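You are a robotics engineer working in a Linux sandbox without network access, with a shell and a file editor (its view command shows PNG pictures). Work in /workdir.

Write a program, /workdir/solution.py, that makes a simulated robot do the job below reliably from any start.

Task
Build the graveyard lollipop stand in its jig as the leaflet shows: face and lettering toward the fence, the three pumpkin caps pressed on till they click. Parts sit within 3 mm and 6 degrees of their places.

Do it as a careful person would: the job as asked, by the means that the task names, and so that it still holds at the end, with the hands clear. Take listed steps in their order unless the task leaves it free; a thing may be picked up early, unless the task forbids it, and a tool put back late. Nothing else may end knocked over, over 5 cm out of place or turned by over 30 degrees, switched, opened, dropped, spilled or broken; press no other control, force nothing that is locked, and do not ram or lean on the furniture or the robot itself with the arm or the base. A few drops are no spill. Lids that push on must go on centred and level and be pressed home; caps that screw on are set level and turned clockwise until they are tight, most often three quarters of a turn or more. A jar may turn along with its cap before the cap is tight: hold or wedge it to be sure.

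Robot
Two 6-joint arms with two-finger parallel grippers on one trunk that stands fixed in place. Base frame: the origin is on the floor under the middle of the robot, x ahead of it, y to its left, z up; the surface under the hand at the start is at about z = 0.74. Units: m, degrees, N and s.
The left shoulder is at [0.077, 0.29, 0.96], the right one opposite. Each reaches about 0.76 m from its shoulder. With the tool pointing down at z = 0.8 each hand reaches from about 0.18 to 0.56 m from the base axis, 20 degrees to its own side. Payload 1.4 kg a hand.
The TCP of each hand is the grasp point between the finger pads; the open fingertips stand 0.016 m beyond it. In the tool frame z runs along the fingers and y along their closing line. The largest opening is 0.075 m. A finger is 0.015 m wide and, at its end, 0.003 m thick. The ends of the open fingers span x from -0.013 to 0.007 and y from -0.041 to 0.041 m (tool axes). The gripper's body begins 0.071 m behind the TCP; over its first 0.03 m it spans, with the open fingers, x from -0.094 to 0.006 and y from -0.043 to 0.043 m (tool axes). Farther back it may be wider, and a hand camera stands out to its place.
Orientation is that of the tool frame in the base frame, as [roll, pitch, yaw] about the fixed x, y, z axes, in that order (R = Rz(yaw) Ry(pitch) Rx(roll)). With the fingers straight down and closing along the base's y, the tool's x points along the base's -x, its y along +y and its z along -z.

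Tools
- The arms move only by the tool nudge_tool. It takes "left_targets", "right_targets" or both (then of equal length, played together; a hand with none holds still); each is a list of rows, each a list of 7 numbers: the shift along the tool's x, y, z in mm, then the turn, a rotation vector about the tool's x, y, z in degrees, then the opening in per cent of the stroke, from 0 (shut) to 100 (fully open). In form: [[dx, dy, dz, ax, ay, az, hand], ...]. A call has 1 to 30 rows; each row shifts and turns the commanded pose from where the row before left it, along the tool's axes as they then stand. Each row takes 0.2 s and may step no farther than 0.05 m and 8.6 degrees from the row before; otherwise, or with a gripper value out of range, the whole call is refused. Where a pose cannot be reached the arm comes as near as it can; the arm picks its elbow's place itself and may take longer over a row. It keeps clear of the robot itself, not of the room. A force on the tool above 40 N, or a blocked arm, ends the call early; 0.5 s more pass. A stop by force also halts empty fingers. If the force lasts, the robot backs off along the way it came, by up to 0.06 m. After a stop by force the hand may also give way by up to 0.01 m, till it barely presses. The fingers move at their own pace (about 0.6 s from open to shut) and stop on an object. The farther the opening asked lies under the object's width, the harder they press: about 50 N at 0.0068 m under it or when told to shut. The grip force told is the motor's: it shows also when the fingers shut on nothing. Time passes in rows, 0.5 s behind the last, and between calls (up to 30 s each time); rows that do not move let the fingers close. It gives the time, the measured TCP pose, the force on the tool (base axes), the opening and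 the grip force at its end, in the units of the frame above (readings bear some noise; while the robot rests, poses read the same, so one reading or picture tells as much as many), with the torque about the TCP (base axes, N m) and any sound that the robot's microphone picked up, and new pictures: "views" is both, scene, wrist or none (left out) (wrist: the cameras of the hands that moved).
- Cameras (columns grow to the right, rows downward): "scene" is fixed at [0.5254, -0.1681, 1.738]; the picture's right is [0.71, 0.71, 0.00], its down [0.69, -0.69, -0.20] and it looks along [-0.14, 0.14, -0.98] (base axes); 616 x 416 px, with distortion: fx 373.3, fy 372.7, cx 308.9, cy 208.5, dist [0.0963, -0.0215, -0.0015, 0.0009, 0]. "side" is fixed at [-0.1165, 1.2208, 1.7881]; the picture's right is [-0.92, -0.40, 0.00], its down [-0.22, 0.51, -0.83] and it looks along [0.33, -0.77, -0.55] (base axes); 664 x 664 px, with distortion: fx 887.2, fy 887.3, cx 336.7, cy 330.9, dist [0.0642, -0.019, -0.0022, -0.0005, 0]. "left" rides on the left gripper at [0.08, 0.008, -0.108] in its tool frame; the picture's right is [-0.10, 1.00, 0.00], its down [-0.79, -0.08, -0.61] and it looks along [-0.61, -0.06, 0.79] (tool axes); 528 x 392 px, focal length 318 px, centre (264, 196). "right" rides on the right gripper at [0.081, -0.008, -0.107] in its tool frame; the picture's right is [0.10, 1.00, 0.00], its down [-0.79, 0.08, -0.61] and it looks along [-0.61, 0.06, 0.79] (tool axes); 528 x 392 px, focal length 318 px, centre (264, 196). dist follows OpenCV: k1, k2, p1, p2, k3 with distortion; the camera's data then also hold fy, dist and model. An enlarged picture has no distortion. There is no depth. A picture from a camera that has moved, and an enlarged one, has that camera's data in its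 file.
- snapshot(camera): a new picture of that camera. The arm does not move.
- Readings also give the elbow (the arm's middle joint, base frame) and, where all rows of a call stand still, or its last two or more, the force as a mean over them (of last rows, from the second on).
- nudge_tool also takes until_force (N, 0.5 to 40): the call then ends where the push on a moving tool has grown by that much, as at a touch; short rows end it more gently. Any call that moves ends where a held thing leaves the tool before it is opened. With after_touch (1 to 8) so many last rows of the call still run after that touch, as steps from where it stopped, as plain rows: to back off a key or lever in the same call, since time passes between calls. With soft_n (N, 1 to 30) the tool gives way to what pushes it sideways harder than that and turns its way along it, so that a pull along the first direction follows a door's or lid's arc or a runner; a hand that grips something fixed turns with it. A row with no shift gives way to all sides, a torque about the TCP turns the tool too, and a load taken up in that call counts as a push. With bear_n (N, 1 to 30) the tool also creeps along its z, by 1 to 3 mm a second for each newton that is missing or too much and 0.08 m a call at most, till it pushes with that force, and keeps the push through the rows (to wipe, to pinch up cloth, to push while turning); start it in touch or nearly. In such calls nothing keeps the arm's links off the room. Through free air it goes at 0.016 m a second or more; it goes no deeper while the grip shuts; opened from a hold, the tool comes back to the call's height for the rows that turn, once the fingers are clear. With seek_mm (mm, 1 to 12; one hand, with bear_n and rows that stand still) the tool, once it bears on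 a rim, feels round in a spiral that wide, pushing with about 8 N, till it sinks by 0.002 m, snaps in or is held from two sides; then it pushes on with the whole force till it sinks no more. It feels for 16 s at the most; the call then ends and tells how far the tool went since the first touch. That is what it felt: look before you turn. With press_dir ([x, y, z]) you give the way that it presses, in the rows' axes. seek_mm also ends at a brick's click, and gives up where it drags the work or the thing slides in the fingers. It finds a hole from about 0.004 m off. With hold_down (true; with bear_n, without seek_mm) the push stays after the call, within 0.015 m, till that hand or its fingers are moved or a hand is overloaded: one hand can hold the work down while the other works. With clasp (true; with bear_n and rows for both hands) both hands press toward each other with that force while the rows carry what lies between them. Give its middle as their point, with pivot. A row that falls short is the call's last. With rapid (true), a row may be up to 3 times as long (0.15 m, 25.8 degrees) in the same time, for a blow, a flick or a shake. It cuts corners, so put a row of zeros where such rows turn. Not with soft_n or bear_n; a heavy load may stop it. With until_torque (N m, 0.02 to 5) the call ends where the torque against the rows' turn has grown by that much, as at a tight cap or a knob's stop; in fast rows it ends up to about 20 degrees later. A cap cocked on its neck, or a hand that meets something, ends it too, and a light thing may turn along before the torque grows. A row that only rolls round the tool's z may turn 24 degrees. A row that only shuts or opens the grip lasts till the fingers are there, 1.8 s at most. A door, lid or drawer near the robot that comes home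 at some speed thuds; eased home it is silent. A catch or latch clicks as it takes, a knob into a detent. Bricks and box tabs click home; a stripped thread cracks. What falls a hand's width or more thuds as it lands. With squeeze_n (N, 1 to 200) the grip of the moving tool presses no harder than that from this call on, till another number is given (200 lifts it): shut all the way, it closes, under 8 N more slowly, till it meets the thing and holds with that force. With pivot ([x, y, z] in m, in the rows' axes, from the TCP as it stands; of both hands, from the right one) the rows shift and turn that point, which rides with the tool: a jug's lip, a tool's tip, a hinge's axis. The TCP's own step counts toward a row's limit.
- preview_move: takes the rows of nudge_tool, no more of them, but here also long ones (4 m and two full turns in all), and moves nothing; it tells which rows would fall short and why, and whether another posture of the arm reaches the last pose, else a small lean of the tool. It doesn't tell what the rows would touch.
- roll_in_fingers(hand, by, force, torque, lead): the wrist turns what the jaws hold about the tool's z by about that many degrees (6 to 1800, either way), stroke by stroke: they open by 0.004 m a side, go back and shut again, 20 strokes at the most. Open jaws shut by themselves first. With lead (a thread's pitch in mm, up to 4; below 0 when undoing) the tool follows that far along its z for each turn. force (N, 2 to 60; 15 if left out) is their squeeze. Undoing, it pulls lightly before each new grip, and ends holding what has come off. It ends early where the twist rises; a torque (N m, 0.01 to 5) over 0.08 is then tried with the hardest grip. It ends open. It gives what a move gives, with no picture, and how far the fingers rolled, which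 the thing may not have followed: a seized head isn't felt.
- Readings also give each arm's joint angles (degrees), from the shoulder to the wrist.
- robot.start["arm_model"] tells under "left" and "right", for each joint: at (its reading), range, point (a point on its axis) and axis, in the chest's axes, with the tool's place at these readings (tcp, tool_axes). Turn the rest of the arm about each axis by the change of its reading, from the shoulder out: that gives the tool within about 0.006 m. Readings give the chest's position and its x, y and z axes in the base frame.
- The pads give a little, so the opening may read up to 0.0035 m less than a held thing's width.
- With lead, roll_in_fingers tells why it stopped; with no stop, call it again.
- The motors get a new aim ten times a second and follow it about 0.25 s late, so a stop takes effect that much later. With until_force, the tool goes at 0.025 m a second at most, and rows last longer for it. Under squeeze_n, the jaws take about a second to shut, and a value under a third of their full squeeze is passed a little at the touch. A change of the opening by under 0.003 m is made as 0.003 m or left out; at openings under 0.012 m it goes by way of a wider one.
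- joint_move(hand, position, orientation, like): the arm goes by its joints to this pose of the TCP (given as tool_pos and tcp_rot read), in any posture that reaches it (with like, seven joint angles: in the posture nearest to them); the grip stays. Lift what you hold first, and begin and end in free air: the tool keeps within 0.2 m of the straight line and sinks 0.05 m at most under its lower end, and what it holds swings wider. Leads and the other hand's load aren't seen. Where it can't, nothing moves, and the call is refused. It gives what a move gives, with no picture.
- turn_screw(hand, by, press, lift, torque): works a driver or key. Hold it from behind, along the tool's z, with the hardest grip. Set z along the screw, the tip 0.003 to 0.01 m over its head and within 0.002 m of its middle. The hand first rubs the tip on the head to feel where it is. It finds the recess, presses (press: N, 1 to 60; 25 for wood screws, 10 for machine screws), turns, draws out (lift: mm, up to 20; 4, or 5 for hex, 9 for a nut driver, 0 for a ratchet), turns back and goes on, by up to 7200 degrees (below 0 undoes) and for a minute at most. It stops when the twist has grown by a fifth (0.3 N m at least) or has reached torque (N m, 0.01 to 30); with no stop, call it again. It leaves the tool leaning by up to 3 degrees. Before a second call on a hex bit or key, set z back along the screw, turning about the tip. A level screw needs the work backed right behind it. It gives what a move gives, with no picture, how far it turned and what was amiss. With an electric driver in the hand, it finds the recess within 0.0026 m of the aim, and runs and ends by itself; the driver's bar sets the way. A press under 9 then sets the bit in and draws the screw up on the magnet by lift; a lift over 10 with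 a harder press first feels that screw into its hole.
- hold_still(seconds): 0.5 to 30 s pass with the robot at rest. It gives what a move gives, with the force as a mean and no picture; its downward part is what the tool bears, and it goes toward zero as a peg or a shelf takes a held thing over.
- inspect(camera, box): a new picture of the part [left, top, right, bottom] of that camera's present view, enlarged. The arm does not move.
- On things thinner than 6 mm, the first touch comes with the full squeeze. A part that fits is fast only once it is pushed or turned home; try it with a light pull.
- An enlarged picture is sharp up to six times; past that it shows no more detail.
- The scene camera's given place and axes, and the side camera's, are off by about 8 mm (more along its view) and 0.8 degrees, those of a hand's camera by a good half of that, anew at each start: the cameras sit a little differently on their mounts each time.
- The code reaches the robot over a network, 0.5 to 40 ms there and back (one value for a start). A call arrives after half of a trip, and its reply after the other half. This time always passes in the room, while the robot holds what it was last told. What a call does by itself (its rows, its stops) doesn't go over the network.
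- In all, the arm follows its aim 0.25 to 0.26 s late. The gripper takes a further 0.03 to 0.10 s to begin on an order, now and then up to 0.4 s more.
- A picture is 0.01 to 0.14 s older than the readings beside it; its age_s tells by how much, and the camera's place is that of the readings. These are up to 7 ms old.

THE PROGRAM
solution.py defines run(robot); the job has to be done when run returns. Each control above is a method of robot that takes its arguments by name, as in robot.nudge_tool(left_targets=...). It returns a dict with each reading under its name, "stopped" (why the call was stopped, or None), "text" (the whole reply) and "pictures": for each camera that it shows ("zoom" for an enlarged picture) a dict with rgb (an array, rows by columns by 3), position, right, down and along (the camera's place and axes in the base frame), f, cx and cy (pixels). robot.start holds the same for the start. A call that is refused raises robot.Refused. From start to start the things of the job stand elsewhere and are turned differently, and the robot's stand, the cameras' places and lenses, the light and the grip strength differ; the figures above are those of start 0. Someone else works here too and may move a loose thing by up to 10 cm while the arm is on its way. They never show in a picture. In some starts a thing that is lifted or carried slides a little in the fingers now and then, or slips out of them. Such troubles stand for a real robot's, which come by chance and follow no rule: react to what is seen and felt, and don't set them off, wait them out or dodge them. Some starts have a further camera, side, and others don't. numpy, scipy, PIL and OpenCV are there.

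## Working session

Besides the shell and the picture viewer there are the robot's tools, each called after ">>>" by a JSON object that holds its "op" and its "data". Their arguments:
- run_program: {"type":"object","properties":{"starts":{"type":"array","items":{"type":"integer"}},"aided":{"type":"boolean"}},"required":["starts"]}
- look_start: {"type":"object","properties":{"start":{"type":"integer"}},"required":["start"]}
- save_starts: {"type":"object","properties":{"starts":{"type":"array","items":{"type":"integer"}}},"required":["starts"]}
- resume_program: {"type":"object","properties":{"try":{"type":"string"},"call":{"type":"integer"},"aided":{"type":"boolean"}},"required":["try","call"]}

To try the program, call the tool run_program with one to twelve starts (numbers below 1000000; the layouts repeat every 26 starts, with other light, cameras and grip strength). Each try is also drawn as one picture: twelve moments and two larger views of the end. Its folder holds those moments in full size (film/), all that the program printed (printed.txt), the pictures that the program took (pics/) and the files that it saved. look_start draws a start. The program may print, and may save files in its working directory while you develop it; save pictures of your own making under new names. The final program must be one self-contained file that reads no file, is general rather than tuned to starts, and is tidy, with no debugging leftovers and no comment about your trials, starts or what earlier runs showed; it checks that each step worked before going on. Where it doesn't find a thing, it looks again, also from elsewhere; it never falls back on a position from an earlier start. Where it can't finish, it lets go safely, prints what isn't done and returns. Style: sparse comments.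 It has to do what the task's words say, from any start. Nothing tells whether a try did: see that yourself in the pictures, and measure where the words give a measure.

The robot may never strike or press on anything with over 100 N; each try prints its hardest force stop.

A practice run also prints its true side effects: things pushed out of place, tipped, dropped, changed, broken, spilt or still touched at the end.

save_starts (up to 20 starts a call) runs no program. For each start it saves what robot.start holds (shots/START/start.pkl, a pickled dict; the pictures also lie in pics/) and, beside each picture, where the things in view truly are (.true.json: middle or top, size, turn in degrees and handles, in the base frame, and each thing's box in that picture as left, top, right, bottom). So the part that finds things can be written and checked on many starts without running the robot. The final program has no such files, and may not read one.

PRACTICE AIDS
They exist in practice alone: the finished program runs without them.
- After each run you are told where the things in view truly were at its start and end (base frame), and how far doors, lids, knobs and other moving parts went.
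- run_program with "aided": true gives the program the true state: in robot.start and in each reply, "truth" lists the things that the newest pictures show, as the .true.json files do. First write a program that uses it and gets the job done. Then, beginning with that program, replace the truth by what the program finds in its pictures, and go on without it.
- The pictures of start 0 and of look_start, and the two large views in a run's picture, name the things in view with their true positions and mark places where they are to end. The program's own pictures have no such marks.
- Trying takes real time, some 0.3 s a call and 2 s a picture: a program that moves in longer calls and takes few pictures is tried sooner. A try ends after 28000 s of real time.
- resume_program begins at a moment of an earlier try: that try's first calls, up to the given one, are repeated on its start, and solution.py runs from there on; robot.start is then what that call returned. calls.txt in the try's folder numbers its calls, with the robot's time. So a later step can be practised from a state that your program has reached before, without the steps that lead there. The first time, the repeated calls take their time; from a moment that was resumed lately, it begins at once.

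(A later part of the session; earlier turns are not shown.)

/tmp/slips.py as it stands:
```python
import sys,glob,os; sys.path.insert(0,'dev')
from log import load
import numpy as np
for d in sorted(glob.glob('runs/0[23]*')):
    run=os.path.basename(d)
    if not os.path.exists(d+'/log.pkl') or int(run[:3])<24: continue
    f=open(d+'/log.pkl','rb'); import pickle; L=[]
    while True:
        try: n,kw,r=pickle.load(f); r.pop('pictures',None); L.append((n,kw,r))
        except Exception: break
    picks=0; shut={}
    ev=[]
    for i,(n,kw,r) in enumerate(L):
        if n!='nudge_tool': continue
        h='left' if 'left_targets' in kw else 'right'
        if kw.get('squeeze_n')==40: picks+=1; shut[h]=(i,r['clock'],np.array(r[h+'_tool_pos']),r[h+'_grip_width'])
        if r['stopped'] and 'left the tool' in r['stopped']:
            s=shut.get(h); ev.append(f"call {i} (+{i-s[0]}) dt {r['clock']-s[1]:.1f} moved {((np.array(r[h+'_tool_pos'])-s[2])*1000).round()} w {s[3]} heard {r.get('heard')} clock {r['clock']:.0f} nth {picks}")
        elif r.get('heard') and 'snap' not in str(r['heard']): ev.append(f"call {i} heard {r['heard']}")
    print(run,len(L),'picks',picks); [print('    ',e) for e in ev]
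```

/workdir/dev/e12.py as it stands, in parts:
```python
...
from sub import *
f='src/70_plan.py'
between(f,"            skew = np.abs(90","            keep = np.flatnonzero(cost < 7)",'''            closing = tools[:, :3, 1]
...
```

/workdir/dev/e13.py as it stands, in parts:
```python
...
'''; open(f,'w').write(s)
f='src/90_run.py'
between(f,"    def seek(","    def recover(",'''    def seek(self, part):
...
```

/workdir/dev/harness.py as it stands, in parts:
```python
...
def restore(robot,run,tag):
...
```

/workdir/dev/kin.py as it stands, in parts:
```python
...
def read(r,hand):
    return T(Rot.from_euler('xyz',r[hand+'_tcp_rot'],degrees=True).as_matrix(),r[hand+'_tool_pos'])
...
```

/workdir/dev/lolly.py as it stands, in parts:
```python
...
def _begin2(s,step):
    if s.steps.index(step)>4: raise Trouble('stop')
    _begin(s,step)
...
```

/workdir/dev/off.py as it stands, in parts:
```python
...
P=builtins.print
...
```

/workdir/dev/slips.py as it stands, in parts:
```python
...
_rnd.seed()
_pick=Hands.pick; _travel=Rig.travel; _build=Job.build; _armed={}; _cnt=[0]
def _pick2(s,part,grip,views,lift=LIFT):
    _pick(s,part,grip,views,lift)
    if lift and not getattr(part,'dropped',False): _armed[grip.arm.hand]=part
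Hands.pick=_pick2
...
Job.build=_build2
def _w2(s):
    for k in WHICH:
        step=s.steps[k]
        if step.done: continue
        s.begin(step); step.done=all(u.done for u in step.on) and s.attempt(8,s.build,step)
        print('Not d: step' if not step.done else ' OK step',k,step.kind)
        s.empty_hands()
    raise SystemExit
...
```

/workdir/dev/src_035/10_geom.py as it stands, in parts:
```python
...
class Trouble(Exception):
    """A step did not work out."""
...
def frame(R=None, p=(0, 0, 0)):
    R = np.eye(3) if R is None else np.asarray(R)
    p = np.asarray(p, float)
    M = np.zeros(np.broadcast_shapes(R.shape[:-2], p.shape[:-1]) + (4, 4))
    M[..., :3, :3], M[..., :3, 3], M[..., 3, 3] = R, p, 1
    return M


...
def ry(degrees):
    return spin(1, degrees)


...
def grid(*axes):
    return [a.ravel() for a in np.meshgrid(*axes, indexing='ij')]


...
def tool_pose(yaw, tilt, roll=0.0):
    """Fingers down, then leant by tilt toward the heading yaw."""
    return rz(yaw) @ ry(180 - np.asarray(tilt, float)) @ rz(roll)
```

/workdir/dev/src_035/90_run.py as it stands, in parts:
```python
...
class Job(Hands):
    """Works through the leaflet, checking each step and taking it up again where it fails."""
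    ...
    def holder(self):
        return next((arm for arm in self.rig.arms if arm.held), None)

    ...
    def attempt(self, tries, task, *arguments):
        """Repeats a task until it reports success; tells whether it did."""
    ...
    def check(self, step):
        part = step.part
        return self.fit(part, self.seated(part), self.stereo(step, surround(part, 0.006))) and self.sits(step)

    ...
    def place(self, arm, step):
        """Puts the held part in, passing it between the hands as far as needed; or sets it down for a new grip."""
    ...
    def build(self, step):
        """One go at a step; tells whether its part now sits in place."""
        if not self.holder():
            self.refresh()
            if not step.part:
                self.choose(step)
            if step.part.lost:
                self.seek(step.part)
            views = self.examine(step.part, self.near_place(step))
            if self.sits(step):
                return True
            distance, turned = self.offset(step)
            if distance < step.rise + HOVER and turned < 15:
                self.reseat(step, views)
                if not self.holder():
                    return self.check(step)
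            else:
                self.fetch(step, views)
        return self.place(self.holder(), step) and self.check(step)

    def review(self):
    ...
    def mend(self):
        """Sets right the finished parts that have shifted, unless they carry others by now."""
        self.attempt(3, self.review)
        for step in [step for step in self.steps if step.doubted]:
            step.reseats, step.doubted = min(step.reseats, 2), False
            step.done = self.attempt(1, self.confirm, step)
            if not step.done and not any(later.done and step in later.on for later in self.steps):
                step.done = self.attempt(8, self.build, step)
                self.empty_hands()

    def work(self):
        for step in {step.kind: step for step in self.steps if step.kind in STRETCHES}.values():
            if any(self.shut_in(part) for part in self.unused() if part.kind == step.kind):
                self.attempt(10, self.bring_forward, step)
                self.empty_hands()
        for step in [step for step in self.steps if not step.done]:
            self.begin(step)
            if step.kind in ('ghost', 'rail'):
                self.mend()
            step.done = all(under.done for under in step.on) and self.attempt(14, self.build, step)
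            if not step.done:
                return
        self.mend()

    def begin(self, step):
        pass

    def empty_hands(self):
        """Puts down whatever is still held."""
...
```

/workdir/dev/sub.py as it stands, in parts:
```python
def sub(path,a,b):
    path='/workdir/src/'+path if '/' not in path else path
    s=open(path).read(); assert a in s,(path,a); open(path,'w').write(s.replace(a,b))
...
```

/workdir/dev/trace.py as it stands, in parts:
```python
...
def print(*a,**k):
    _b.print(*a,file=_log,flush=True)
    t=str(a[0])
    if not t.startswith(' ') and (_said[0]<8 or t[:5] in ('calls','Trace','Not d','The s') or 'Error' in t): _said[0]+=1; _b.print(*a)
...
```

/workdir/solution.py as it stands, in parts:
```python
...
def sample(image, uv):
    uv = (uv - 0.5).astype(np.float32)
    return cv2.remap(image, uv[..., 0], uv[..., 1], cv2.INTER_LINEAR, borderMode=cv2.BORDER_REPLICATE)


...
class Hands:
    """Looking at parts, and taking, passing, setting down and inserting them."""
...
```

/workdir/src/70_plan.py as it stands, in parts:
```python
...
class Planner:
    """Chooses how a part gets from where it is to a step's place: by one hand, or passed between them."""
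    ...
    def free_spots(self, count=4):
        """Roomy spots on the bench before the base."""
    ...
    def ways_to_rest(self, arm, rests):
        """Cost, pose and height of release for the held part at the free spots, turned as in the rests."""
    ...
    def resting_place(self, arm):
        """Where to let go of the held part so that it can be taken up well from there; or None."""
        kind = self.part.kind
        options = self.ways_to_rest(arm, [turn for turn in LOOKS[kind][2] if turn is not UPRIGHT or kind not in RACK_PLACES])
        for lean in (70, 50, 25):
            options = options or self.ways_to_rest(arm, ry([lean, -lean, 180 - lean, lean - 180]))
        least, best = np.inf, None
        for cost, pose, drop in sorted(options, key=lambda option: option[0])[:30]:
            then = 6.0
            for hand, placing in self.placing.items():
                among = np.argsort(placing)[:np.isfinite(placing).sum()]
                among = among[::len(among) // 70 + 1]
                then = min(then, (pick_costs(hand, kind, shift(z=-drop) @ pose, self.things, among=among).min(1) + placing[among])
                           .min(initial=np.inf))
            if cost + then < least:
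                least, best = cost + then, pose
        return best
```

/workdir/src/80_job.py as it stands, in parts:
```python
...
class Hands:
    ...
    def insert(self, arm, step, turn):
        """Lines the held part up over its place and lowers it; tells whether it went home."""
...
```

```bash
cd /workdir && tail -32 runs/035_start12/trace.txt | grep -v "fit " | cut -c1-170; echo; sed -n '/checkpoint slip1 /,$p' runs/035_start12/trace.txt | grep -v "lower\|circle\|hover" | head -40 | cut -c1-150; sed -n 260,440p src/50_rig.py
```

```text
    lower 13.4 [-1.1  1.8 15.4  0.4  0.3  0.3] F [-1.   0.5 -0.8] w 8.0 
    lower 6.4 [-2.7  5.6 15.3  1.5  0.7  0.1] F [-0.3  0.6  1.3] w 8.0 
    circle 15.3 [-0.6  1.7 15.4  0.1  0.   0. ] F [ 0.6 -0.4  0.6] w 8.0 
    lower 6.4 [-2.5  5.6 15.3  1.4  0.6  0.1] F [-1.2  0.   0.3] w 8.0 
    circle 15.3 [-0.8  0.6 15.2 -0.2 -0.2  0.3] F [-0.1  0.3  0.8] w 8.0 
the forked does not go in
  [1749] recover 
Not d: step 1 forked
  [1750] recover 
  [1751] set_down right
  [1751] recover 
  [1752] set_down right
  [1752] recover 
  [1753] set_down right
 STEP 5 ghost
  checkpoint 5 call 1753
  [1753] recover 
  [1754] set_down right
  [1754] recover 
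  [1755] set_down right
  [1755] recover 
  [1756] set_down right
Traceback r(), step) and self.check(step)
           ~~~~~~~~~~^^^^^^^^^^^^^^^^^^^^^
  File "solution.py", line 2577, in place
    planner = Planner(self.rig, step.part, step)
  File "solution.py", line 1790, in __init__
    self.turns = rz(PINCHES[part.kind][1])
                            ^^^^^^^^^
AttributeError: 'NoneType' object has no attribute 'kind'

calls 1760 real 2985 in calls 2607

  checkpoint slip1 call 314
  [322] survey lost: []
  [322] examine forked [ 20. -90.  90.] tilt 0
      fit 53 forked sup 0.31/0.19 n 871 z [-0.1  1.9 -0.3 -0.1 -1.5  0.6] sd 1.98
the forked is not where it seemed to be
  [335] recover 
    find forked (np.float64(0.64), array([  -4., -150.,   62.]), 1)
  [345] survey lost: []
  [345] examine forked [  -4. -150.   62.] tilt 1
      fit 55 forked sup 0.38/0.27 n 1250 z [-0.1  0.5  0.2 -0.3 -0.5  0.6] sd 1.77
      fit 56 forked sup 0.38/0.26 n 1119 z [-0.3  0.7 -0.3 -0.9 -0.2  0.1] sd 1.79
      fit 57 forked sup 0.37/0.27 n 1169 z [-0.5  1.3 -0.4 -0.5 -0.6 -3.4] sd 1.81
      fit 58 forked sup 0.33/0.32 n 1327 z [-0.6 -0.5  0.1  0.7  0.7  0.1] sd 1.63
      fit 59 forked sup 0.39/0.26 n 1031 z [-0.7  0.5 -0.7 -0.6  0.3  4.6] sd 1.86
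the forked is not where it seemed to be
  [355] recover 
    find forked (np.float64(0.68), array([   2., -123.,   90.]), 1)
  [364] survey lost: []
  [364] examine forked [   2. -123.   90.] tilt 1
      fit 61 forked sup 0.40/0.35 n 874 z [ 0.2  2.9 -0.2  0.1 -1.9 -0.6] sd 1.82
      fit 62 forked sup 0.37/0.35 n 643 z [ 1.7  2.6 -0.2  0.3 -0.9  2.2] sd 1.86
      fit 63 forked sup 0.41/0.39 n 987 z [-0.3  1.5 -0.1 -1.1 -0.5  0.9] sd 1.73
      fit 64 forked sup 0.83/0.82 n 677 z [ 1.   2.7  0.1 -0.1  0.  -0.3] sd 1.74
      fit 65 forked sup 0.38/0.32 n 824 z [ 0.3  2.6 -0.3 -2.2 -2.   1. ] sd 1.75
    result 2.1 [-2.8  0.2  0.2] lean 0.5 -0.0 yaw -91
  [375] pick left forked w58 play 14 tilt 90 at [  5.  -0. 120.]
      fit 66 forked sup 0.56/0.56 n 752 z [-0.7  0.4 -0.3  0.2  0.2 -0.2] sd 1.54
      fit 67 forked sup 0.70/0.58 n 1372 z [ 0.5 -0.   0.1 -0.1 -0.1  0.3] sd 0.75
    shut [-1.7 -0.  -0.2] [-1.5 -1.1 -0.3  0.1 -0.2 -0.1] F [-0.3 -0.2  0.2] w 58.4 
  [397] insert left tilt 90 at [  5.  -0. 122.]
      fit 69 base sup 0.85/0.85 n 136 z [ 0.1  0.1  0.  -0.1  0.2 -0.3] sd 1.07
      fit 70 pegged sup 0.12/0.12 n 672 z [ 0.   0.2 -0.1 -2.2 -0.4  0. ] sd 0.97
      fit 71 forked sup 0.85/0.74 n 676 z [-0.3 -0.1 -0.2 -0.1 -0.4  0.4] sd 0.90
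      fit 73 base sup 0.86/0.86 n 138 z [ 0.1  0.1  0.  -0.2  0.2 -0.2] sd 1.05
      fit 74 pegged sup 0.16/0.16 n 650 z [-0.   0.4 -0.1 -3.3  0.   0. ] sd 0.96
      fit 75 forked sup 0.85/0.73 n 705 z [-0.  -0.3  0.2 -0.  -0.  -0. ] sd 0.87
      fit 78 pegged sup 0.34/0.34 n 293 z [ 0.7 -0.2 -0.   0.1 -0.7 -0.3] sd 0.98
      fit 79 forked sup 0.71/0.70 n 1221 z [-0.2  0.4 -0.1 -0.   1.2  0.1] sd 0.91
      fit 80 forked sup 0.71/0.70 n 1218 z [-0.1  0.4  0.  -0.   0.4  0.1] sd 1.11
      fit 83 pegged sup 0.33/0.33 n 294 z [ 0.5 -0.2 -0.   0.3 -0.6 -0.4] sd 0.99
    def clearance(self, arm, q, opening=None, things=None, apart=0.012):
        X, radii = arm.spheres(q, opening)
        return np.minimum(gap_to_room(X, radii, self.loose() if things is None else things),
                          gap_to_spheres(X, radii, *self.other(arm).spheres()) - apart)

    def send(self, arm, aims, spare=4, **options):
        """Plays commanded poses. A few that the arm cannot reach are left out; at more it stops before them."""
        while len(aims):
            steps, heads = rows_through(arm.aim, aims)
            rows = np.c_[steps[:30, :3] / MM, steps[:30, 3:] / DEG, np.full(len(steps[:30]), 100 * arm.opening / WIDE)]
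            targets = {arm.hand + '_targets': rows.tolist()}
            short = norm(steps) > 1e-6 and re.search(r'short: row (\d+)', self.call('preview_move', **targets)['text'])
            if short:
                beyond = heads[int(short[1]) - 1]
                print('      SHORT', short.string[:150])  # dev
                if not spare:
                    self.send(arm, aims[:beyond], 0, **options)
                    raise Trouble(f'the {arm.hand} arm cannot go on')
                aims, spare = np.delete(aims, beyond, 0), spare - 1
                continue
            reply = self.note(self.call('nudge_tool', **targets, **options))
            if reply['stopped']:
                arm.aim, arm.sent, arm.stopped = arm.reading, arm.reading, True
                raise Trouble(f"the {arm.hand} arm was stopped: {reply['stopped']}")
            moved = functools.reduce(np.matmul, motion(steps[:30]))
            arm.aim, arm.sent = arm.aim @ moved, arm.sent @ moved
            aims = aims[np.unique(heads[30:])]

    def call(self, tool, **arguments):
        try:
            return getattr(self.robot, tool)(**arguments)
        except self.robot.Refused as refusal:
            raise Trouble(f'a move was refused: {refusal}') from None

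    def follow(self, arm, path, tremble=0.0, fade=1.8):
        """Follows joint angles. A tremble, which dies away at the end, keeps the joints' friction from biasing them."""
        tail = np.r_[np.arange(fade, 0.1, -0.2), 0, 0]
        sway = np.r_[np.full(len(path), tremble), tail] * (-1) ** np.arange(len(path) + len(tail))
        path = np.vstack([path] + [path[-1]] * len(tail)) + sway[:, None] * FRICTION
        self.send(arm, forward(arm.hand, arm.as_read(path)))

    def straight(self, arm, pose, step):
        """Joint angles along the straight way from the commanded pose."""
        start = arm.forward(arm.commanded)
        way = twist(inv(start) @ pose)
        count = int(max(norm(way[:3]) / step, norm(way[3:]) / DEG / 4)) + 1
        path = arm.inverse(between(start, pose, count))
        if np.isnan(path).any():
            raise Trouble('out of reach')
        return path

    def line(self, arm, pose, step=0.008, tremble=1.0, fade=1.2):
        self.follow(arm, self.straight(arm, pose, step), tremble, fade)

    def miss(self, arm, pose):
        off = twist(inv(arm.pose) @ pose)
        return norm(off[:3]) + 0.05 * norm(off[3:])

    def settle(self, arm, pose, within=1.0 * MM, tries=3, fade=1.8):
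        """Moves to a pose in free air, making up for where the arm comes to rest."""
        for _ in range(tries):
            if self.miss(arm, pose) < within:
                break
            self.line(arm, pose, fade=fade)
            arm.allow_for_lag()

    def set_opening(self, arm, opening, **options):
        opening = float(np.clip(opening, 0, WIDE))
        if opening != arm.opening:
            arm.opening = opening
            self.send(arm, np.array([arm.aim] * 3), **options)

    def waypoints(self, arm, ends):
        """Postures that may serve on the way between two others."""
        tools = arm.forward(ends)
        aside = np.repeat(tools, 12, 0)
        aside[:, :3, 3] += RNG.uniform((-0.03, -0.06, 0.01), (0.08, 0.06, 0.1), (24, 3))
        offsets = [shift(z=h) @ tools for h in (0.03, 0.07, 0.13)] + [tools @ shift(z=-d) for d in (0.04, 0.09)]
        blend = RNG.uniform(0, 1, (36, 1))
        high = blend * ends[0] + (1 - blend) * ends[1] + RNG.normal((0, -20, 0, 0, 0, 0), (15, 15, 18, 15, 15, 30), (36, 6))
        raised = [ends - (0, a, b, 0, 0, 0) for a, b in ((8, 0), (18, 0), (25, -15), (40, -25), (0, 15), (10, 25))]
        nodes = np.vstack([arm.inverse(np.concatenate([aside, *offsets])), *raised, high, PARKED, RAISED])
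        return nodes[np.isfinite(arm.strain(nodes))]

    def way_out(self, arm, q, opening):
        """Small steps that back the hand out of a cramped posture."""
        way, leeway = [q], min(arm.leeway(q).min(), 0)
        while len(way) < 16 and self.clearance(arm, way[-1][None], opening)[0] < 0.015:
            steps = way[-1] + unit(RNG.standard_normal((150, 6))) * 0.007 / LEVER
            steps = steps[arm.leeway(steps).min(1) >= leeway]
            if not len(steps):
                break
            tool = arm.forward(way[-1])
            moved = arm.forward(steps)[:, :3, 3] - tool[:3, 3]
            way.append(steps[np.argmax(self.clearance(arm, steps, opening) + 0.15 * moved @ (UP - tool[:3, 2]))])
        return np.array(way)

    def route(self, arm, goal):
        """Joint waypoints of a free way to the goal, or None."""
        opening = arm.width if arm.held else max(arm.width, arm.opening)
        way = self.connect(arm, np.array([arm.q, goal]), opening, 1.5 * MM)
        for slack in (1.5, 3, 5):
            if way is None:
                first, last = (self.way_out(arm, q, opening) for q in (arm.q, goal))
                way = self.connect(arm, np.array([first[-1], last[-1]]), opening, slack * MM)
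                way = way if way is None else np.vstack([first[:-1], way, last[-2::-1]])
        return way

    def connect(self, arm, ends, opening, slack):
        nodes = self.waypoints(arm, ends)
        nodes = np.vstack([ends, nodes[self.clearance(arm, nodes, opening) > 0.004]])
        at_ends, leeway = self.clearance(arm, ends, opening), min(arm.leeway(ends).min(), 0) - 1
        length = norm((nodes[:, None] - nodes) * LEVER, axis=2) + 0.03
        free = set()

        def blocked(i, j):
            q = np.linspace(nodes[i], nodes[j], int(length[i, j] / 0.008))
            need = (at_ends + 0.15 * norm((q[:, None] - ends) * LEVER, axis=2)).min(1)
            return (arm.leeway(q).min() < leeway
                    or (self.clearance(arm, q, opening) < np.minimum(need, 0.015) - slack).any())

        for _ in range(200):
            before = dijkstra(length, indices=0, return_predecessors=True)[1]
            if before[1] < 0:
                break
            way = [1]
            while way[0]:
                way.insert(0, before[way[0]])
            for i, j in zip(way, way[1:]):
                if (i, j) not in free and blocked(i, j):
                    length[i, j] = length[j, i] = np.inf
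                    break
                free.add((i, j))
            else:
                return nodes[way]
        return None

    def draw_out(self, arm):
        """Lifts the held part straight out of whatever it sits in."""
        lifts = shift(z=np.arange(0, 0.16, 0.005))
        lifts = lifts[np.isfinite(arm.inverse(lifts @ arm.pose)).all(1).cumprod() > 0]
        skins = apply(lifts @ arm.held.pose, SKINS[arm.held.kind])
        gaps = np.minimum(gap_to_things(skins, np.zeros(skins.shape[1]), self.loose()), 4 * MM)
        if len(gaps) and gaps[0] < 1 * MM:
            self.line(arm, lifts[gaps.argmax()] @ arm.pose, 0.004)

    def move(self, arm, goal):
        """Takes the arm to joint angles by a free way, parking the other arm if it is in the way."""
        if not np.isfinite(goal).all():
            raise Trouble('out of reach')
        if arm.held:
            self.draw_out(arm)
        other = self.other(arm)
        crowded = gap_to_spheres(*arm.spheres(goal[None]), *other.spheres())[0] < 0.012
        way = None if crowded else self.route(arm, goal)
        if way is None and norm((other.q - PARKED) * LEVER) > 0.02:
            self.travel(other, self.route(other, PARKED))
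            way = self.route(arm, goal)
        self.travel(arm, way)

    def travel(self, arm, way):
        if way is None:
            raise Trouble('no free way for the arm')
        path = []
        for a, b in zip(way, way[1:]):
            tools = arm.forward(np.linspace(a, b, 21))
            steps = twist(inv(tools[:-1]) @ tools[1:])
            count = int(20 * max(norm(steps[:, :3], axis=1).max() / 0.03, norm(steps[:, 3:], axis=1).max() / DEG / 7)) + 2
            share = np.linspace(0, 1, count + 1)[1:, None]
            path += [a + (b - a) * share, b[None]]
        path = np.vstack([way[0], *path])
        self.follow(arm, path[1:])
        arm.allow_for_lag()
        if self.miss(arm, arm.forward(way[-1])) > 0.025:
            self.follow(arm, path[norm((path - arm.q) * LEVER, axis=1).argmin()::-1])
            arm.allow_for_lag()
            raise Trouble('the arm fell short')

    def park(self, arm):
        if norm((arm.q - PARKED) * LEVER) > 0.02:
            self.move(arm, PARKED)
```

```bash
cd /workdir && python3 - <<'EOF'
import sys; sys.path.insert(0,'dev')
from sub import sub
sub('src/70_plan.py','''        for lean in (70, 50, 25):
            options = options or self.ways_to_rest(arm, ry([lean, -lean, 180 - lean, lean - 180]))
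''','''        for lean in (70, 50, 25):
            options = options or self.ways_to_rest(arm, ry([lean, -lean, 180 - lean, lean - 180]))
        options = options or self.ways_to_rest(arm, tool_pose(0, *grid((0, 25), (0, 90, 180, 270))) @ frame(arm.grip[:3, :3]))
''')
sub('src/90_run.py','''            self.begin(step)
            if step.kind in ('ghost', 'rail'):
                self.mend()
            step.done = all(under.done for under in step.on) and self.attempt(14, self.build, step)
            if not step.done:
                return
''','''            self.begin(step)
            for again in range(3):
                if again or step.kind in ('ghost', 'rail'):
                    self.empty_hands()
                    self.mend()
                step.done = all(under.done for under in step.on) and self.attempt(7, self.build, step)
                if step.done:
                    break
            else:
                return
''')
sub('src/90_run.py','''        return self.place(self.holder(), step) and self.check(step)
''','''        if self.holder().held is not step.part:
            raise Trouble('a hand is not free')
        return self.place(self.holder(), step) and self.check(step)
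''')
sub('src/90_run.py','''        self.attempt(3, self.review)
''','''        if any(step.done for step in self.steps) and not self.holder():
            self.attempt(3, self.review)
''')
EOF
./build.sh dev/trace.py dev/harness.py; sed -n 241,246p src/10_geom.py; cat /tmp/smoke.py | head -60; cat > /tmp/g4.py <<'EOF'
exec(open('/workdir/dev/rep.py').read())
job=restore(None,'035_start12','5'); arm=job.holder(); step=job.steps[1]; pl=Planner(job.rig,arm.held,step)
P(arm.hand,arm.held.kind,np.array(pl.free_spots())*1000); p=pl.resting_place(arm); P(p if p is None else (p[:3,3]*1000,p[2,:3]*100))
EOF
python3 /tmp/g4.py
```

```text
2958 solution.py
def tool_pose(yaw, tilt, roll=0.0):
    """Fingers down, then leant by tilt toward the heading yaw."""
    return rz(yaw) @ ry(180 - np.asarray(tilt, float)) @ rz(roll)


exec(open('/workdir/dev/rep.py').read())
print('ok')
right forked [[ 260.235 -174.94   740.   ]
 [ 260.329 -234.94   740.   ]]
(array([ 272.238, -243.886,  767.152]), array([ -1.176, -98.56 ,  16.868]))
```

```bash
cd /workdir && grep -h -B6 "slipped out" runs/03[0-4]_*/trace.txt runs/02*/trace.txt | grep -v "fit " | cut -c1-130 | head -50; grep -c "slipped out" runs/0[23][0-48-9]*/trace.txt | grep -v ":0"
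```

```text
 V3 pre(0.3,-0.5) z2.6 w22.4 (0.5,-0.5) cage w26.3 (3.0,-0.4) open (3.4,-0.6) later (3.5,-0.6)
red: the red has slipped out
--
    plumb [ 0.6 -0.7  0. ] [ 1.  -0.1  2.6  0.2 -0.5 77.4] F [ 0.4 -0.2 -0.1] w 23.0 
 V1 pre(-0.0,-0.1) z4.9 w23.2 (0.5,0.3) cage w27.2 (1.0,1.9) open (1.1,1.8) later (1.2,1.7)
red: the red has slipped out
--
    plumb [ 1.7  1.4 14.3] [ 1.9  0.5 13.3 -0.5  0.3 78. ] F [-5.  -0.8 10.2] w 25.0 
    TRIAL red 2 right span 26 w 25.0 28.0 tilt 83 ctilt -1 h -1.0 sq 3 off [ 1.7 -1.3 13.3] foot [ 1.  -1.7] in [-1.3 -0.4  8.7] m
    plumb [4.8 5.  0.9] [-0.7 -0.3  0.3 -0.4  5.2 77.6] F [-3.  -1.6  7.2] w 18.5 
red: the red has slipped out
--
    plumb [1.1 0.9 9.6] [ 0.2 -0.1  8.6 -0.2  0.9 61.4] F [-1.6 -0.8  7.3] w 24.7 
    plumb [ 0.7 -0.2 14.7] [-0.7  1.5 13.7  1.5  0.2 61.7] F [-6.1 -0.7 10.3] w 24.7 
    TRIAL red 3 right span 26 w 24.7 27.7 tilt 85 ctilt -3 h -1.0 sq 3 off [ 0.1 -0.7 13.7] foot [0.9 1.4] in [ 1.7 -0.5  9.7] mov
red: the red has slipped out
runs/031_start4/trace.txt:1
runs/031_start7/trace.txt:1
runs/034_start10/trace.txt:1
runs/034_start14/trace.txt:1
```

```bash
cd /workdir && grep -n "slip\|left the\|leaves\|stopped" runs/032*/trace.txt runs/030*/trace.txt | cut -c1-190 | head -20; grep -h -B5 "stopped: the" runs/032_start14/trace.txt runs/032_start28/trace.txt | grep -v "fit " | cut -c1-150 | head -24
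```

```text
runs/032_start14/trace.txt:613:rail: the right arm was stopped: stopped in row 5 (right hand): the held thing left the tool; the commanded pose is now the measured one
runs/032_start28/trace.txt:127:yellow: the right arm was stopped: stopped in row 7 (right hand): the held thing left the tool; the commanded pose is now the measured one
runs/032_start28/trace.txt:409:purple: the right arm was stopped: stopped in row 3 (right hand): the held thing left the tool; the commanded pose is now the measured one
runs/030_start1/trace.txt:558:cap: the left arm was stopped: stopped in row 5 (left hand): the held thing left the tool; the commanded pose is now the measured one
runs/030_start1/trace.txt:1342:cap: the right arm was stopped: stopped in row 3 (right hand): the force on the tool passed its limit at 42 N (the readings are from after the stop); the comma
runs/030_start1/trace.txt:1407:cap: the right arm was stopped: stopped in row 15 (right hand): the held thing left the tool; the commanded pose is now the measured one
runs/030_start1/trace.txt:1477:cap: the left arm was stopped: stopped in row 3 (left hand): the held thing left the tool; the commanded pose is now the measured one
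runs/030_start4/trace.txt:896:cap: the left arm was stopped: stopped in row 1 (left hand): the force on the tool passed its limit at 50 N (the readings are from after the stop); the commande
```

```bash
cd /workdir && for a in "032_start14 613" "032_start28 127" "032_start28 409" "030_start1 558" "030_start1 1407" "030_start1 1477"; do set -- $a; echo "== $a"; head -$2 runs/$1/trace.txt | grep -v "fit " | tail -4 | cut -c1-130; done
```

```text
== 032_start14 613
  [1664] pick right rail w20 play 14 tilt 30 at [-0.  0.  5.]
    shut [-1.4 -0.  -0.9] [-0.2  0.1 -0.7 -0.  -0.2 -0.1] F [0.5 0.  0.5] w 19.2 
  [1676] insert right tilt 30 at [0. 1. 6.]
rail: the right arm was stopped: stopped in row 5 (right hand): the held thing left the tool; the commanded pose is now the measur
== 032_start28 127
  [373] pick right yellow w26 play 14 tilt 13 at [ 0.  0. 90.]
    shut [ 0.1 -0.   0.3] [-0.2 -0.1  0.3 -0.  -0.   0.1] F [-0.5 -0.3  0.7] w 24.3 
  [383] insert right tilt 70 at [ 0. -0. 90.]
yellow: the right arm was stopped: stopped in row 7 (right hand): the held thing left the tool; the commanded pose is now the meas
== 032_start28 409
    result 127.7 [ 106.6 -111.9   -4.8] lean -7.0 56.4 yaw 98
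      stretched 12.1
  [1133] pick right purple w4 play 10 tilt 38 at [-6.  1. 13.]
purple: the right arm was stopped: stopped in row 3 (right hand): the held thing left the tool; the commanded pose is now the meas
== 030_start1 558
    shut [-0.2 -0.   0.6] [ 0.2 -0.9  1.9  0.1  0.2  0. ] F [-0.5 -0.6 -0.4] w 21.6 
  [1478] present left
  [1487] set_down left
cap: the left arm was stopped: stopped in row 5 (left hand): the held thing left the tool; the commanded pose is now the measured 
== 030_start1 1407
    shut [ 0.6  0.  -0.4] [ 0.1  0.8 -0.6 -0.1  0.1 -0. ] F [-0.1 -1.1  0.8] w 25.2 
  [2868] present right
  [2877] set_down right
cap: the right arm was stopped: stopped in row 15 (right hand): the held thing left the tool; the commanded pose is now the measur
== 030_start1 1477
    shut [0.1 0.  0.6] [ 0.1  0.2  0.2  0.   0.  -0.2] F [ 0.9 -0.9  0.3] w 22.4 
  [3030] present left
  [3039] set_down left
cap: the left arm was stopped: stopped in row 3 (left hand): the held thing left the tool; the commanded pose is now the measured 
```

```bash
cd /workdir && python3 - <<'EOF'
s=open('dev/slips.py').read()
s=s[:s.index('def _w2(s)')]
s=s.replace("    if lift and not getattr(part,'dropped',False): _armed[grip.arm.hand]=part","    if lift and _now[0] in WHICH and not getattr(part,'dropped',False): _armed[grip.arm.hand]=part")
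s=s.replace("_pick=Hands.pick;","WHICH=[_rnd.choice((0,1)),*_rnd.sample((5,6,7,8),1),_rnd.choice((9,10,11,12,12)),_rnd.choice((2,3,4,13,14,15))]; _now=[None]; print(' WHICH',WHICH)\n_pick=Hands.pick;")
s+='''_begin2=Job.begin
def _b2(s,step): _now[0]=s.steps.index(step); _begin2(s,step)
Job.begin=_b2
'''
open('dev/slips2.py','w').write(s)
import sys; sys.path.insert(0,'dev')
from sub import sub
sub('src/90_run.py','''            else:
                return
        self.mend()
''','''            else:
                if 'WHICH' in globals(): print('Not d: step', step.kind); self.empty_hands(); continue  # dev
                return
        self.mend()
''')
EOF
cat dev/slips2.py | tail -22; ./build.sh dev/trace.py dev/slips2.py dev/harness.py && python3 /tmp/smoke.py && python3 -m pyflakes solution.py 2>/dev/null | head; df -h /workdir | tail -1
```

```text
_pick=Hands.pick; _travel=Rig.travel; _build=Job.build; _armed={}; _cnt=[0]
def _pick2(s,part,grip,views,lift=LIFT):
    _pick(s,part,grip,views,lift)
    if lift and _now[0] in WHICH and not getattr(part,'dropped',False): _armed[grip.arm.hand]=part
Hands.pick=_pick2
def _travel2(s,arm,way):
    part=_armed.pop(arm.hand,None)
    if part is None or part is not arm.held or way is None: return _travel(s,arm,way)
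    part.dropped=True
    d=np.r_[0,np.cumsum(norm(np.diff(way,axis=0)*LEVER,axis=1))]; u=_rnd.uniform(0.1,0.9)*d[-1]
    _travel(s,arm,np.vstack([way[d<u],[np.interp(u,d,way[:,j]) for j in range(6)]]))
    print('   INJECT',part.kind,'at',(apply(inv(s.base.pose)@part.pose,part.shape.middle)*1000).round(),'tilt',round(angle(part.pose[:3,2],UP)))
    s.set_opening(arm,min(arm.span+0.012,WIDE)); s.wait(1); s.set_opening(arm,0); arm.stopped=True; _cnt[0]+=1; _armed['cp']=part
    raise Trouble(' injected')
Rig.travel=_travel2
def _build2(s,step):
    if _armed.pop('cp',None): checkpoint(s,f'slip{s.steps.index(step)}')
    return _build(s,step)
Job.build=_build2
_begin2=Job.begin
def _b2(s,step): _now[0]=s.steps.index(step); _begin2(s,step)
Job.begin=_b2
2985 solution.py
ok
/dev/vda        252G   11G   71G  14% /
```

>>> {"op": "run_program", "data": {"starts": [26,31,32,35,36,38]}}

```text
start 26: the program ran to its end; ended at 3759 s after 2582 calls; force stops 0; side effects: none; picture: runs/036_start26/film.png
truly, at the start (base frame, m): pegged tree half middle [0.513, -0.289, 0.816], turned -101.0 degrees; forked tree half middle [0.579, -0.302, 0.817], turned -101.0 degrees; round gravestone middle [0.368, -0.301, 0.782], turned -101.0 degrees; cross gravestone middle [0.436, -0.315, 0.788], turned -101.0 degrees; pointed gravestone middle [0.383, -0.223, 0.786], turned -101.0 degrees; plywood ghost middle [0.452, -0.236, 0.796], turned -101.0 degrees; fence post middle [0.65, 0.058, 0.768], turned 169.0 degrees; fence post middle [0.199, 0.049, 0.768], turned -145.0 degrees; fence post middle [0.6, 0.112, 0.768], turned 70.0 degrees; fence rail middle [0.33, -0.042, 0.756], turned -118.0 degrees; yellow ball lollipop middle [0.2, 0.219, 0.748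], turned -161.0 degrees; purple ball lollipop middle [0.625, -0.036, 0.748], turned 20.0 degrees; red ball lollipop middle [0.361, 0.11, 0.748], turned -96.0 degrees; pumpkin cap middle [0.404, 0.293, 0.771], turned -95.0 degrees; pumpkin cap middle [0.468, 0.288, 0.771], turned -95.0 degrees; pumpkin cap middle [0.533, 0.282, 0.771], turned -95.0 degrees
truly, at the end (base frame, m): pegged tree half middle [0.522, -0.125, 0.824], turned 91.0 degrees; forked tree half middle [0.522, -0.124, 0.839], turned 1.0 degrees; round gravestone middle [0.499, 0.063, 0.79], turned -90.0 degrees; cross gravestone middle [0.499, 0.005, 0.796], turned -90.0 degrees; pointed gravestone middle [0.5, -0.053, 0.794], turned -90.0 degrees; plywood ghost middle [0.552, -0.053, 0.804], turned -90.0 degrees; fence post middle [0.449, 0.07, 0.781], turned -132.0 degrees; fence post middle [0.45, -0.14, 0.781], turned 145.0 degrees; fence post middle [0.45, -0.035, 0.781], turned 108.0 degrees; fence rail middle [0.45, -0.035, 0.794], turned -90.0 degrees; yellow ball lollipop middle [0.549, 0.077, 0.799], turned -162.0 degrees; purple ball lollipop middle [0.551, 0.037, 0.799], turned -10.0 degrees; red ball lollipop middle [0.55, 0.002, 0.8], turned 135.0 degrees; pumpkin cap middle [0.45, -0.14, 0.811], turned -155.0 degrees; pumpkin cap middle [0.45, -0.035, 0.811], turned 158.0 degrees; pumpkin cap middle [0.449, 0.07, 0.811], turned -77.0 degrees
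the pegged is not where it was
the pegged is not where it was
The stand is built.
calls 2582 real 4259 in calls 3310

start 31: the program ran to its end; ended at 5817 s after 3864 calls; force stops 0; side effects: none; picture: runs/036_start31/film.png
truly, at the start (base frame, m): pegged tree half middle [0.557, -0.302, 0.816], turned -84.0 degrees; forked tree half middle [0.625, -0.295, 0.817], turned -84.0 degrees; round gravestone middle [0.422, -0.356, 0.782], turned -84.0 degrees; cross gravestone middle [0.492, -0.349, 0.788], turned -84.0 degrees; pointed gravestone middle [0.414, -0.276, 0.786], turned -84.0 degrees; plywood ghost middle [0.484, -0.269, 0.796], turned -84.0 degrees; fence post middle [0.359, 0.128, 0.768], turned 43.0 degrees; fence post middle [0.628, 0.232, 0.768], turned -83.0 degrees; fence post middle [0.433, 0.118, 0.768], turned 118.0 degrees; fence rail middle [0.435, -0.046, 0.756], turned -86.0 degrees; yellow ball lollipop middle [0.34, 0.069, 0.748], turned -101.0 degrees; purple ball lollipop middle [0.701, 0.196, 0.748], turned 148.0 degrees; red ball lollipop middle [0.323, -0.127, 0.748], turned 114.0 degrees; pumpkin cap middle [0.429, 0.274, 0.771], turned -90.0 degrees; pumpkin cap middle [0.494, 0.274, 0.771], turned -90.0 degrees; pumpkin cap middle [0.559, 0.274, 0.771], turned -90.0 degrees
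truly, at the end (base frame, m): pegged tree half middle [0.572, -0.125, 0.824], turned 90.0 degrees; forked tree half middle [0.571, -0.125, 0.839], turned -1.0 degrees; round gravestone middle [0.549, 0.063, 0.79], turned -90.0 degrees; cross gravestone middle [0.549, 0.005, 0.796], turned -90.0 degrees; pointed gravestone middle [0.549, -0.053, 0.794], turned -91.0 degrees; plywood ghost middle [0.601, -0.053, 0.804], turned -90.0 degrees; fence post middle [0.499, -0.14, 0.781], turned 56.0 degrees; fence post middle [0.499, 0.07, 0.781], turned -109.0 degrees; fence post middle [0.499, -0.035, 0.781], turned -124.0 degrees; fence rail middle [0.499, -0.035, 0.794], turned -90.0 degrees; yellow ball lollipop middle [0.602, 0.078, 0.8], turned 77.0 degrees; purple ball lollipop middle [0.598, 0.039, 0.799], turned -163.0 degrees; red ball lollipop middle [0.604, -0.001, 0.799], turned -15.0 degrees; pumpkin cap middle [0.499, -0.14, 0.811], turned -9.0 degrees; pumpkin cap middle [0.499, -0.035, 0.811], turned 127.0 degrees; pumpkin cap middle [0.499, 0.07, 0.811], turned 97.0 degrees
the yellow does not go in
the yellow does not go in
the yellow does not go in
the right arm was stopped: stopped in row 8 (right hand): the arm was blocked (forearm on something outside); the commanded pose is now the measured one
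the place of the purple is out of reach
no proper hold of the rail
Not done: post
calls 3864 real 6739 in calls 5688

start 32: the program ran to its end; ended at 4871 s after 3160 calls; force stops 0; side effects: none; picture: runs/036_start32/film.png
truly, at the start (base frame, m): pegged tree half middle [0.519, -0.308, 0.816], turned -98.0 degrees; forked tree half middle [0.587, -0.318, 0.817], turned -98.0 degrees; round gravestone middle [0.375, -0.329, 0.782], turned -98.0 degrees; cross gravestone middle [0.445, -0.339, 0.788], turned -98.0 degrees; pointed gravestone middle [0.386, -0.25, 0.786], turned -98.0 degrees; plywood ghost middle [0.455, -0.259, 0.796], turned -98.0 degrees; fence post middle [0.606, 0.25, 0.747], turned 84.0 degrees; fence post middle [0.366, 0.03, 0.768], turned 149.0 degrees; fence post middle [0.691, 0.086, 0.768], turned 119.0 degrees; fence rail middle [0.423, -0.035, 0.756], turned -90.0 degrees; yellow ball lollipop middle [0.659, 0.177, 0.748], turned 23.0 degrees; purple ball lollipop middle [0.358, -0.095, 0.748], turned 167.0 degrees; red ball lollipop middle [0.297, 0.093, 0.748], turned 72.0 degrees; pumpkin cap middle [0.4, 0.284, 0.771], turned -92.0 degrees; pumpkin cap middle [0.465, 0.282, 0.771], turned -92.0 degrees; pumpkin cap middle [0.53, 0.279, 0.771], turned -92.0 degrees
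truly, at the end (base frame, m): pegged tree half middle [0.571, -0.125, 0.824], turned 90.0 degrees; forked tree half middle [0.626, -0.229, 0.758], turned 66.0 degrees; round gravestone middle [0.549, 0.064, 0.79], turned -90.0 degrees; cross gravestone middle [0.549, 0.006, 0.796], turned -90.0 degrees; pointed gravestone middle [0.549, -0.053, 0.794], turned -90.0 degrees; plywood ghost middle [0.601, -0.053, 0.804], turned -90.0 degrees; fence post middle [0.499, 0.07, 0.781], turned 102.0 degrees; fence post middle [0.499, -0.139, 0.781], turned -13.0 degrees; fence post middle [0.499, -0.034, 0.781], turned -16.0 degrees; fence rail middle [0.499, -0.035, 0.794], turned -90.0 degrees; yellow ball lollipop middle [0.601, 0.078, 0.799], turned 70.0 degrees; purple ball lollipop middle [0.604, 0.039, 0.799], turned 144.0 degrees; red ball lollipop middle [0.602, 0.004, 0.799], turned 91.0 degrees; pumpkin cap middle [0.499, -0.139, 0.811], turned -95.0 degrees; pumpkin cap middle [0.499, -0.034, 0.811], turned 173.0 degrees; pumpkin cap middle [0.499, 0.07, 0.811], turned -37.0 degrees
solution.py:1299: RuntimeWarning: divide by zero encountered in divide
  balance = BASE_RGB / np.median(picture['rgb'][labels == k], 0)
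solution.py:456: RuntimeWarning: invalid value encountered in multiply
  self.rgb = cv2.GaussianBlur((self.raw * eye.balance).astype(np.float32), (0, 0), 0.8)
the forked is not where it seemed to be
no way to take the forked
no way to take the forked
no way to take the forked
no way to take the forked
no way to take the forked
no way to take the forked
no way to take the forked
Not d: step forked
Not done: forked
calls 3160 real 5482 in calls 4167

start 35: the program ran to its end; ended at 3690 s after 2560 calls; force stops 0; side effects: none; picture: runs/036_start35/film.png
truly, at the start (base frame, m): pegged tree half middle [0.508, -0.368, 0.816], turned -88.0 degrees; forked tree half middle [0.576, -0.366, 0.817], turned -88.0 degrees; round gravestone middle [0.369, -0.412, 0.782], turned -88.0 degrees; cross gravestone middle [0.439, -0.41, 0.788], turned -88.0 degrees; pointed gravestone middle [0.367, -0.332, 0.786], turned -88.0 degrees; plywood ghost middle [0.437, -0.33, 0.796], turned -88.0 degrees; fence post middle [0.264, 0.047, 0.768], turned -11.0 degrees; fence post middle [0.594, 0.247, 0.768], turned -12.0 degrees; fence post middle [0.575, 0.122, 0.768], turned -174.0 degrees; fence rail middle [0.385, -0.074, 0.756], turned -91.0 degrees; yellow ball lollipop middle [0.491, 0.149, 0.748], turned 12.0 degrees; purple ball lollipop middle [0.607, 0.002, 0.748], turned 175.0 degrees; red ball lollipop middle [0.283, -0.081, 0.748], turned -73.0 degrees; pumpkin cap middle [0.302, 0.217, 0.771], turned -80.0 degrees; pumpkin cap middle [0.366, 0.228, 0.771], turned -80.0 degrees; pumpkin cap middle [0.43, 0.239, 0.771], turned -80.0 degrees
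truly, at the end (base frame, m): pegged tree half middle [0.522, -0.175, 0.824], turned 90.0 degrees; forked tree half middle [0.522, -0.175, 0.839], turned 179.0 degrees; round gravestone middle [0.499, 0.014, 0.79], turned -89.0 degrees; cross gravestone middle [0.499, -0.045, 0.796], turned -90.0 degrees; pointed gravestone middle [0.499, -0.102, 0.794], turned -90.0 degrees; plywood ghost middle [0.551, -0.102, 0.804], turned -90.0 degrees; fence post middle [0.449, -0.189, 0.781], turned -146.0 degrees; fence post middle [0.449, -0.084, 0.781], turned -119.0 degrees; fence post middle [0.449, 0.021, 0.781], turned 168.0 degrees; fence rail middle [0.449, -0.085, 0.794], turned -90.0 degrees; yellow ball lollipop middle [0.549, 0.028, 0.799], turned 13.0 degrees; purple ball lollipop middle [0.553, -0.013, 0.799], turned 50.0 degrees; red ball lollipop middle [0.552, -0.046, 0.799], turned 90.0 degrees; pumpkin cap middle [0.449, -0.189, 0.811], turned -112.0 degrees; pumpkin cap middle [0.449, 0.021, 0.811], turned 129.0 degrees; pumpkin cap middle [0.449, -0.084, 0.811], turned -141.0 degrees
the left arm was stopped: stopped in row 2 (left hand): the held thing left the tool; the commanded pose is now the measured one
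The stand is built.
calls 2560 real 4146 in calls 3246

start 36: the program did not end by itself; ended at 462 s after 269 calls; force stops 0; side effects: none; picture: runs/036_start36/film.png
truly, at the start (base frame, m): pegged tree half middle [0.479, -0.4, 0.816], turned -96.0 degrees; forked tree half middle [0.547, -0.406, 0.817], turned -96.0 degrees; round gravestone middle [0.336, -0.425, 0.782], turned -96.0 degrees; cross gravestone middle [0.405, -0.432, 0.788], turned -96.0 degrees; pointed gravestone middle [0.344, -0.346, 0.786], turned -96.0 degrees; plywood ghost middle [0.413, -0.353, 0.796], turned -96.0 degrees; fence post middle [0.589, 0.026, 0.768], turned 167.0 degrees; fence post middle [0.43, 0.013, 0.768], turned 172.0 degrees; fence post middle [0.678, -0.065, 0.768], turned 15.0 degrees; fence rail middle [0.417, -0.166, 0.756], turned -78.0 degrees; yellow ball lollipop middle [0.313, -0.012, 0.748], turned -98.0 degrees; purple ball lollipop middle [0.365, 0.086, 0.748], turned 9.0 degrees; red ball lollipop middle [0.373, -0.227, 0.748], turned 144.0 degrees; pumpkin cap middle [0.509, 0.181, 0.771], turned -88.0 degrees; pumpkin cap middle [0.574, 0.183, 0.771], turned -88.0 degrees; pumpkin cap middle [0.639, 0.185, 0.771], turned -88.0 degrees
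truly, at the end (base frame, m): pegged tree half middle [0.511, -0.143, 0.772], turned -125.0 degrees; forked tree half middle [0.546, -0.406, 0.817], turned -96.0 degrees; round gravestone middle [0.336, -0.425, 0.782], turned -96.0 degrees; cross gravestone middle [0.405, -0.432, 0.788], turned -96.0 degrees; pointed gravestone middle [0.344, -0.346, 0.786], turned -96.0 degrees; plywood ghost middle [0.413, -0.353, 0.796], turned -96.0 degrees; fence post middle [0.589, 0.026, 0.768], turned 167.0 degrees; fence post middle [0.43, 0.013, 0.768], turned 172.0 degrees; fence post middle [0.266, 0.103, 0.768], turned 106.0 degrees; fence rail middle [0.417, -0.166, 0.756], turned -78.0 degrees; yellow ball lollipop middle [0.313, -0.012, 0.748], turned -98.0 degrees; purple ball lollipop middle [0.365, 0.086, 0.748], turned 9.0 degrees; red ball lollipop middle [0.373, -0.227, 0.748], turned 144.0 degrees; pumpkin cap middle [0.509, 0.181, 0.771], turned -88.0 degrees; pumpkin cap middle [0.574, 0.183, 0.771], turned -88.0 degrees; pumpkin cap middle [0.639, 0.185, 0.771], turned -88.0 degrees

start 38: the program ran to its end; ended at 4376 s after 2936 calls; force stops 0; side effects: none; picture: runs/036_start38/film.png
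truly, at the start (base frame, m): pegged tree half middle [0.52, -0.308, 0.816], turned -107.0 degrees; forked tree half middle [0.585, -0.328, 0.817], turned -107.0 degrees; round gravestone middle [0.374, -0.306, 0.782], turned -107.0 degrees; cross gravestone middle [0.441, -0.326, 0.788], turned -107.0 degrees; pointed gravestone middle [0.397, -0.229, 0.786], turned -107.0 degrees; plywood ghost middle [0.464, -0.249, 0.796], turned -107.0 degrees; fence post middle [0.612, 0.254, 0.768], turned 77.0 degrees; fence post middle [0.366, 0.062, 0.768], turned -165.0 degrees; fence post middle [0.377, 0.11, 0.768], turned 175.0 degrees; fence rail middle [0.434, -0.04, 0.756], turned -87.0 degrees; yellow ball lollipop middle [0.331, -0.05, 0.748], turned -161.0 degrees; purple ball lollipop middle [0.336, 0.269, 0.748], turned 150.0 degrees; red ball lollipop middle [0.305, 0.156, 0.748], turned 130.0 degrees; pumpkin cap middle [0.429, 0.274, 0.771], turned -90.0 degrees; pumpkin cap middle [0.494, 0.274, 0.771], turned -90.0 degrees; pumpkin cap middle [0.559, 0.274, 0.771], turned -90.0 degrees
truly, at the end (base frame, m): pegged tree half middle [0.571, -0.124, 0.824], turned -90.0 degrees; forked tree half middle [0.571, -0.124, 0.839], turned 179.0 degrees; round gravestone middle [0.549, 0.063, 0.79], turned -91.0 degrees; cross gravestone middle [0.549, 0.005, 0.796], turned -90.0 degrees; pointed gravestone middle [0.549, -0.053, 0.794], turned -89.0 degrees; plywood ghost middle [0.601, -0.053, 0.804], turned -91.0 degrees; fence post middle [0.498, -0.139, 0.781], turned 10.0 degrees; fence post middle [0.499, 0.071, 0.781], turned -58.0 degrees; fence post middle [0.499, -0.035, 0.781], turned -37.0 degrees; fence rail middle [0.499, -0.034, 0.794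], turned -90.0 degrees; yellow ball lollipop middle [0.601, 0.077, 0.799], turned 77.0 degrees; purple ball lollipop middle [0.599, 0.038, 0.8], turned -126.0 degrees; red ball lollipop middle [0.601, 0.001, 0.799], turned -59.0 degrees; pumpkin cap middle [0.499, 0.071, 0.811], turned -61.0 degrees; pumpkin cap middle [0.499, -0.035, 0.811], turned -173.0 degrees; pumpkin cap middle [0.498, -0.139, 0.811], turned -155.0 degrees
the place of the purple is out of reach
the place of the purple is out of reach
The stand is built.
calls 2936 real 4902 in calls 3951
```

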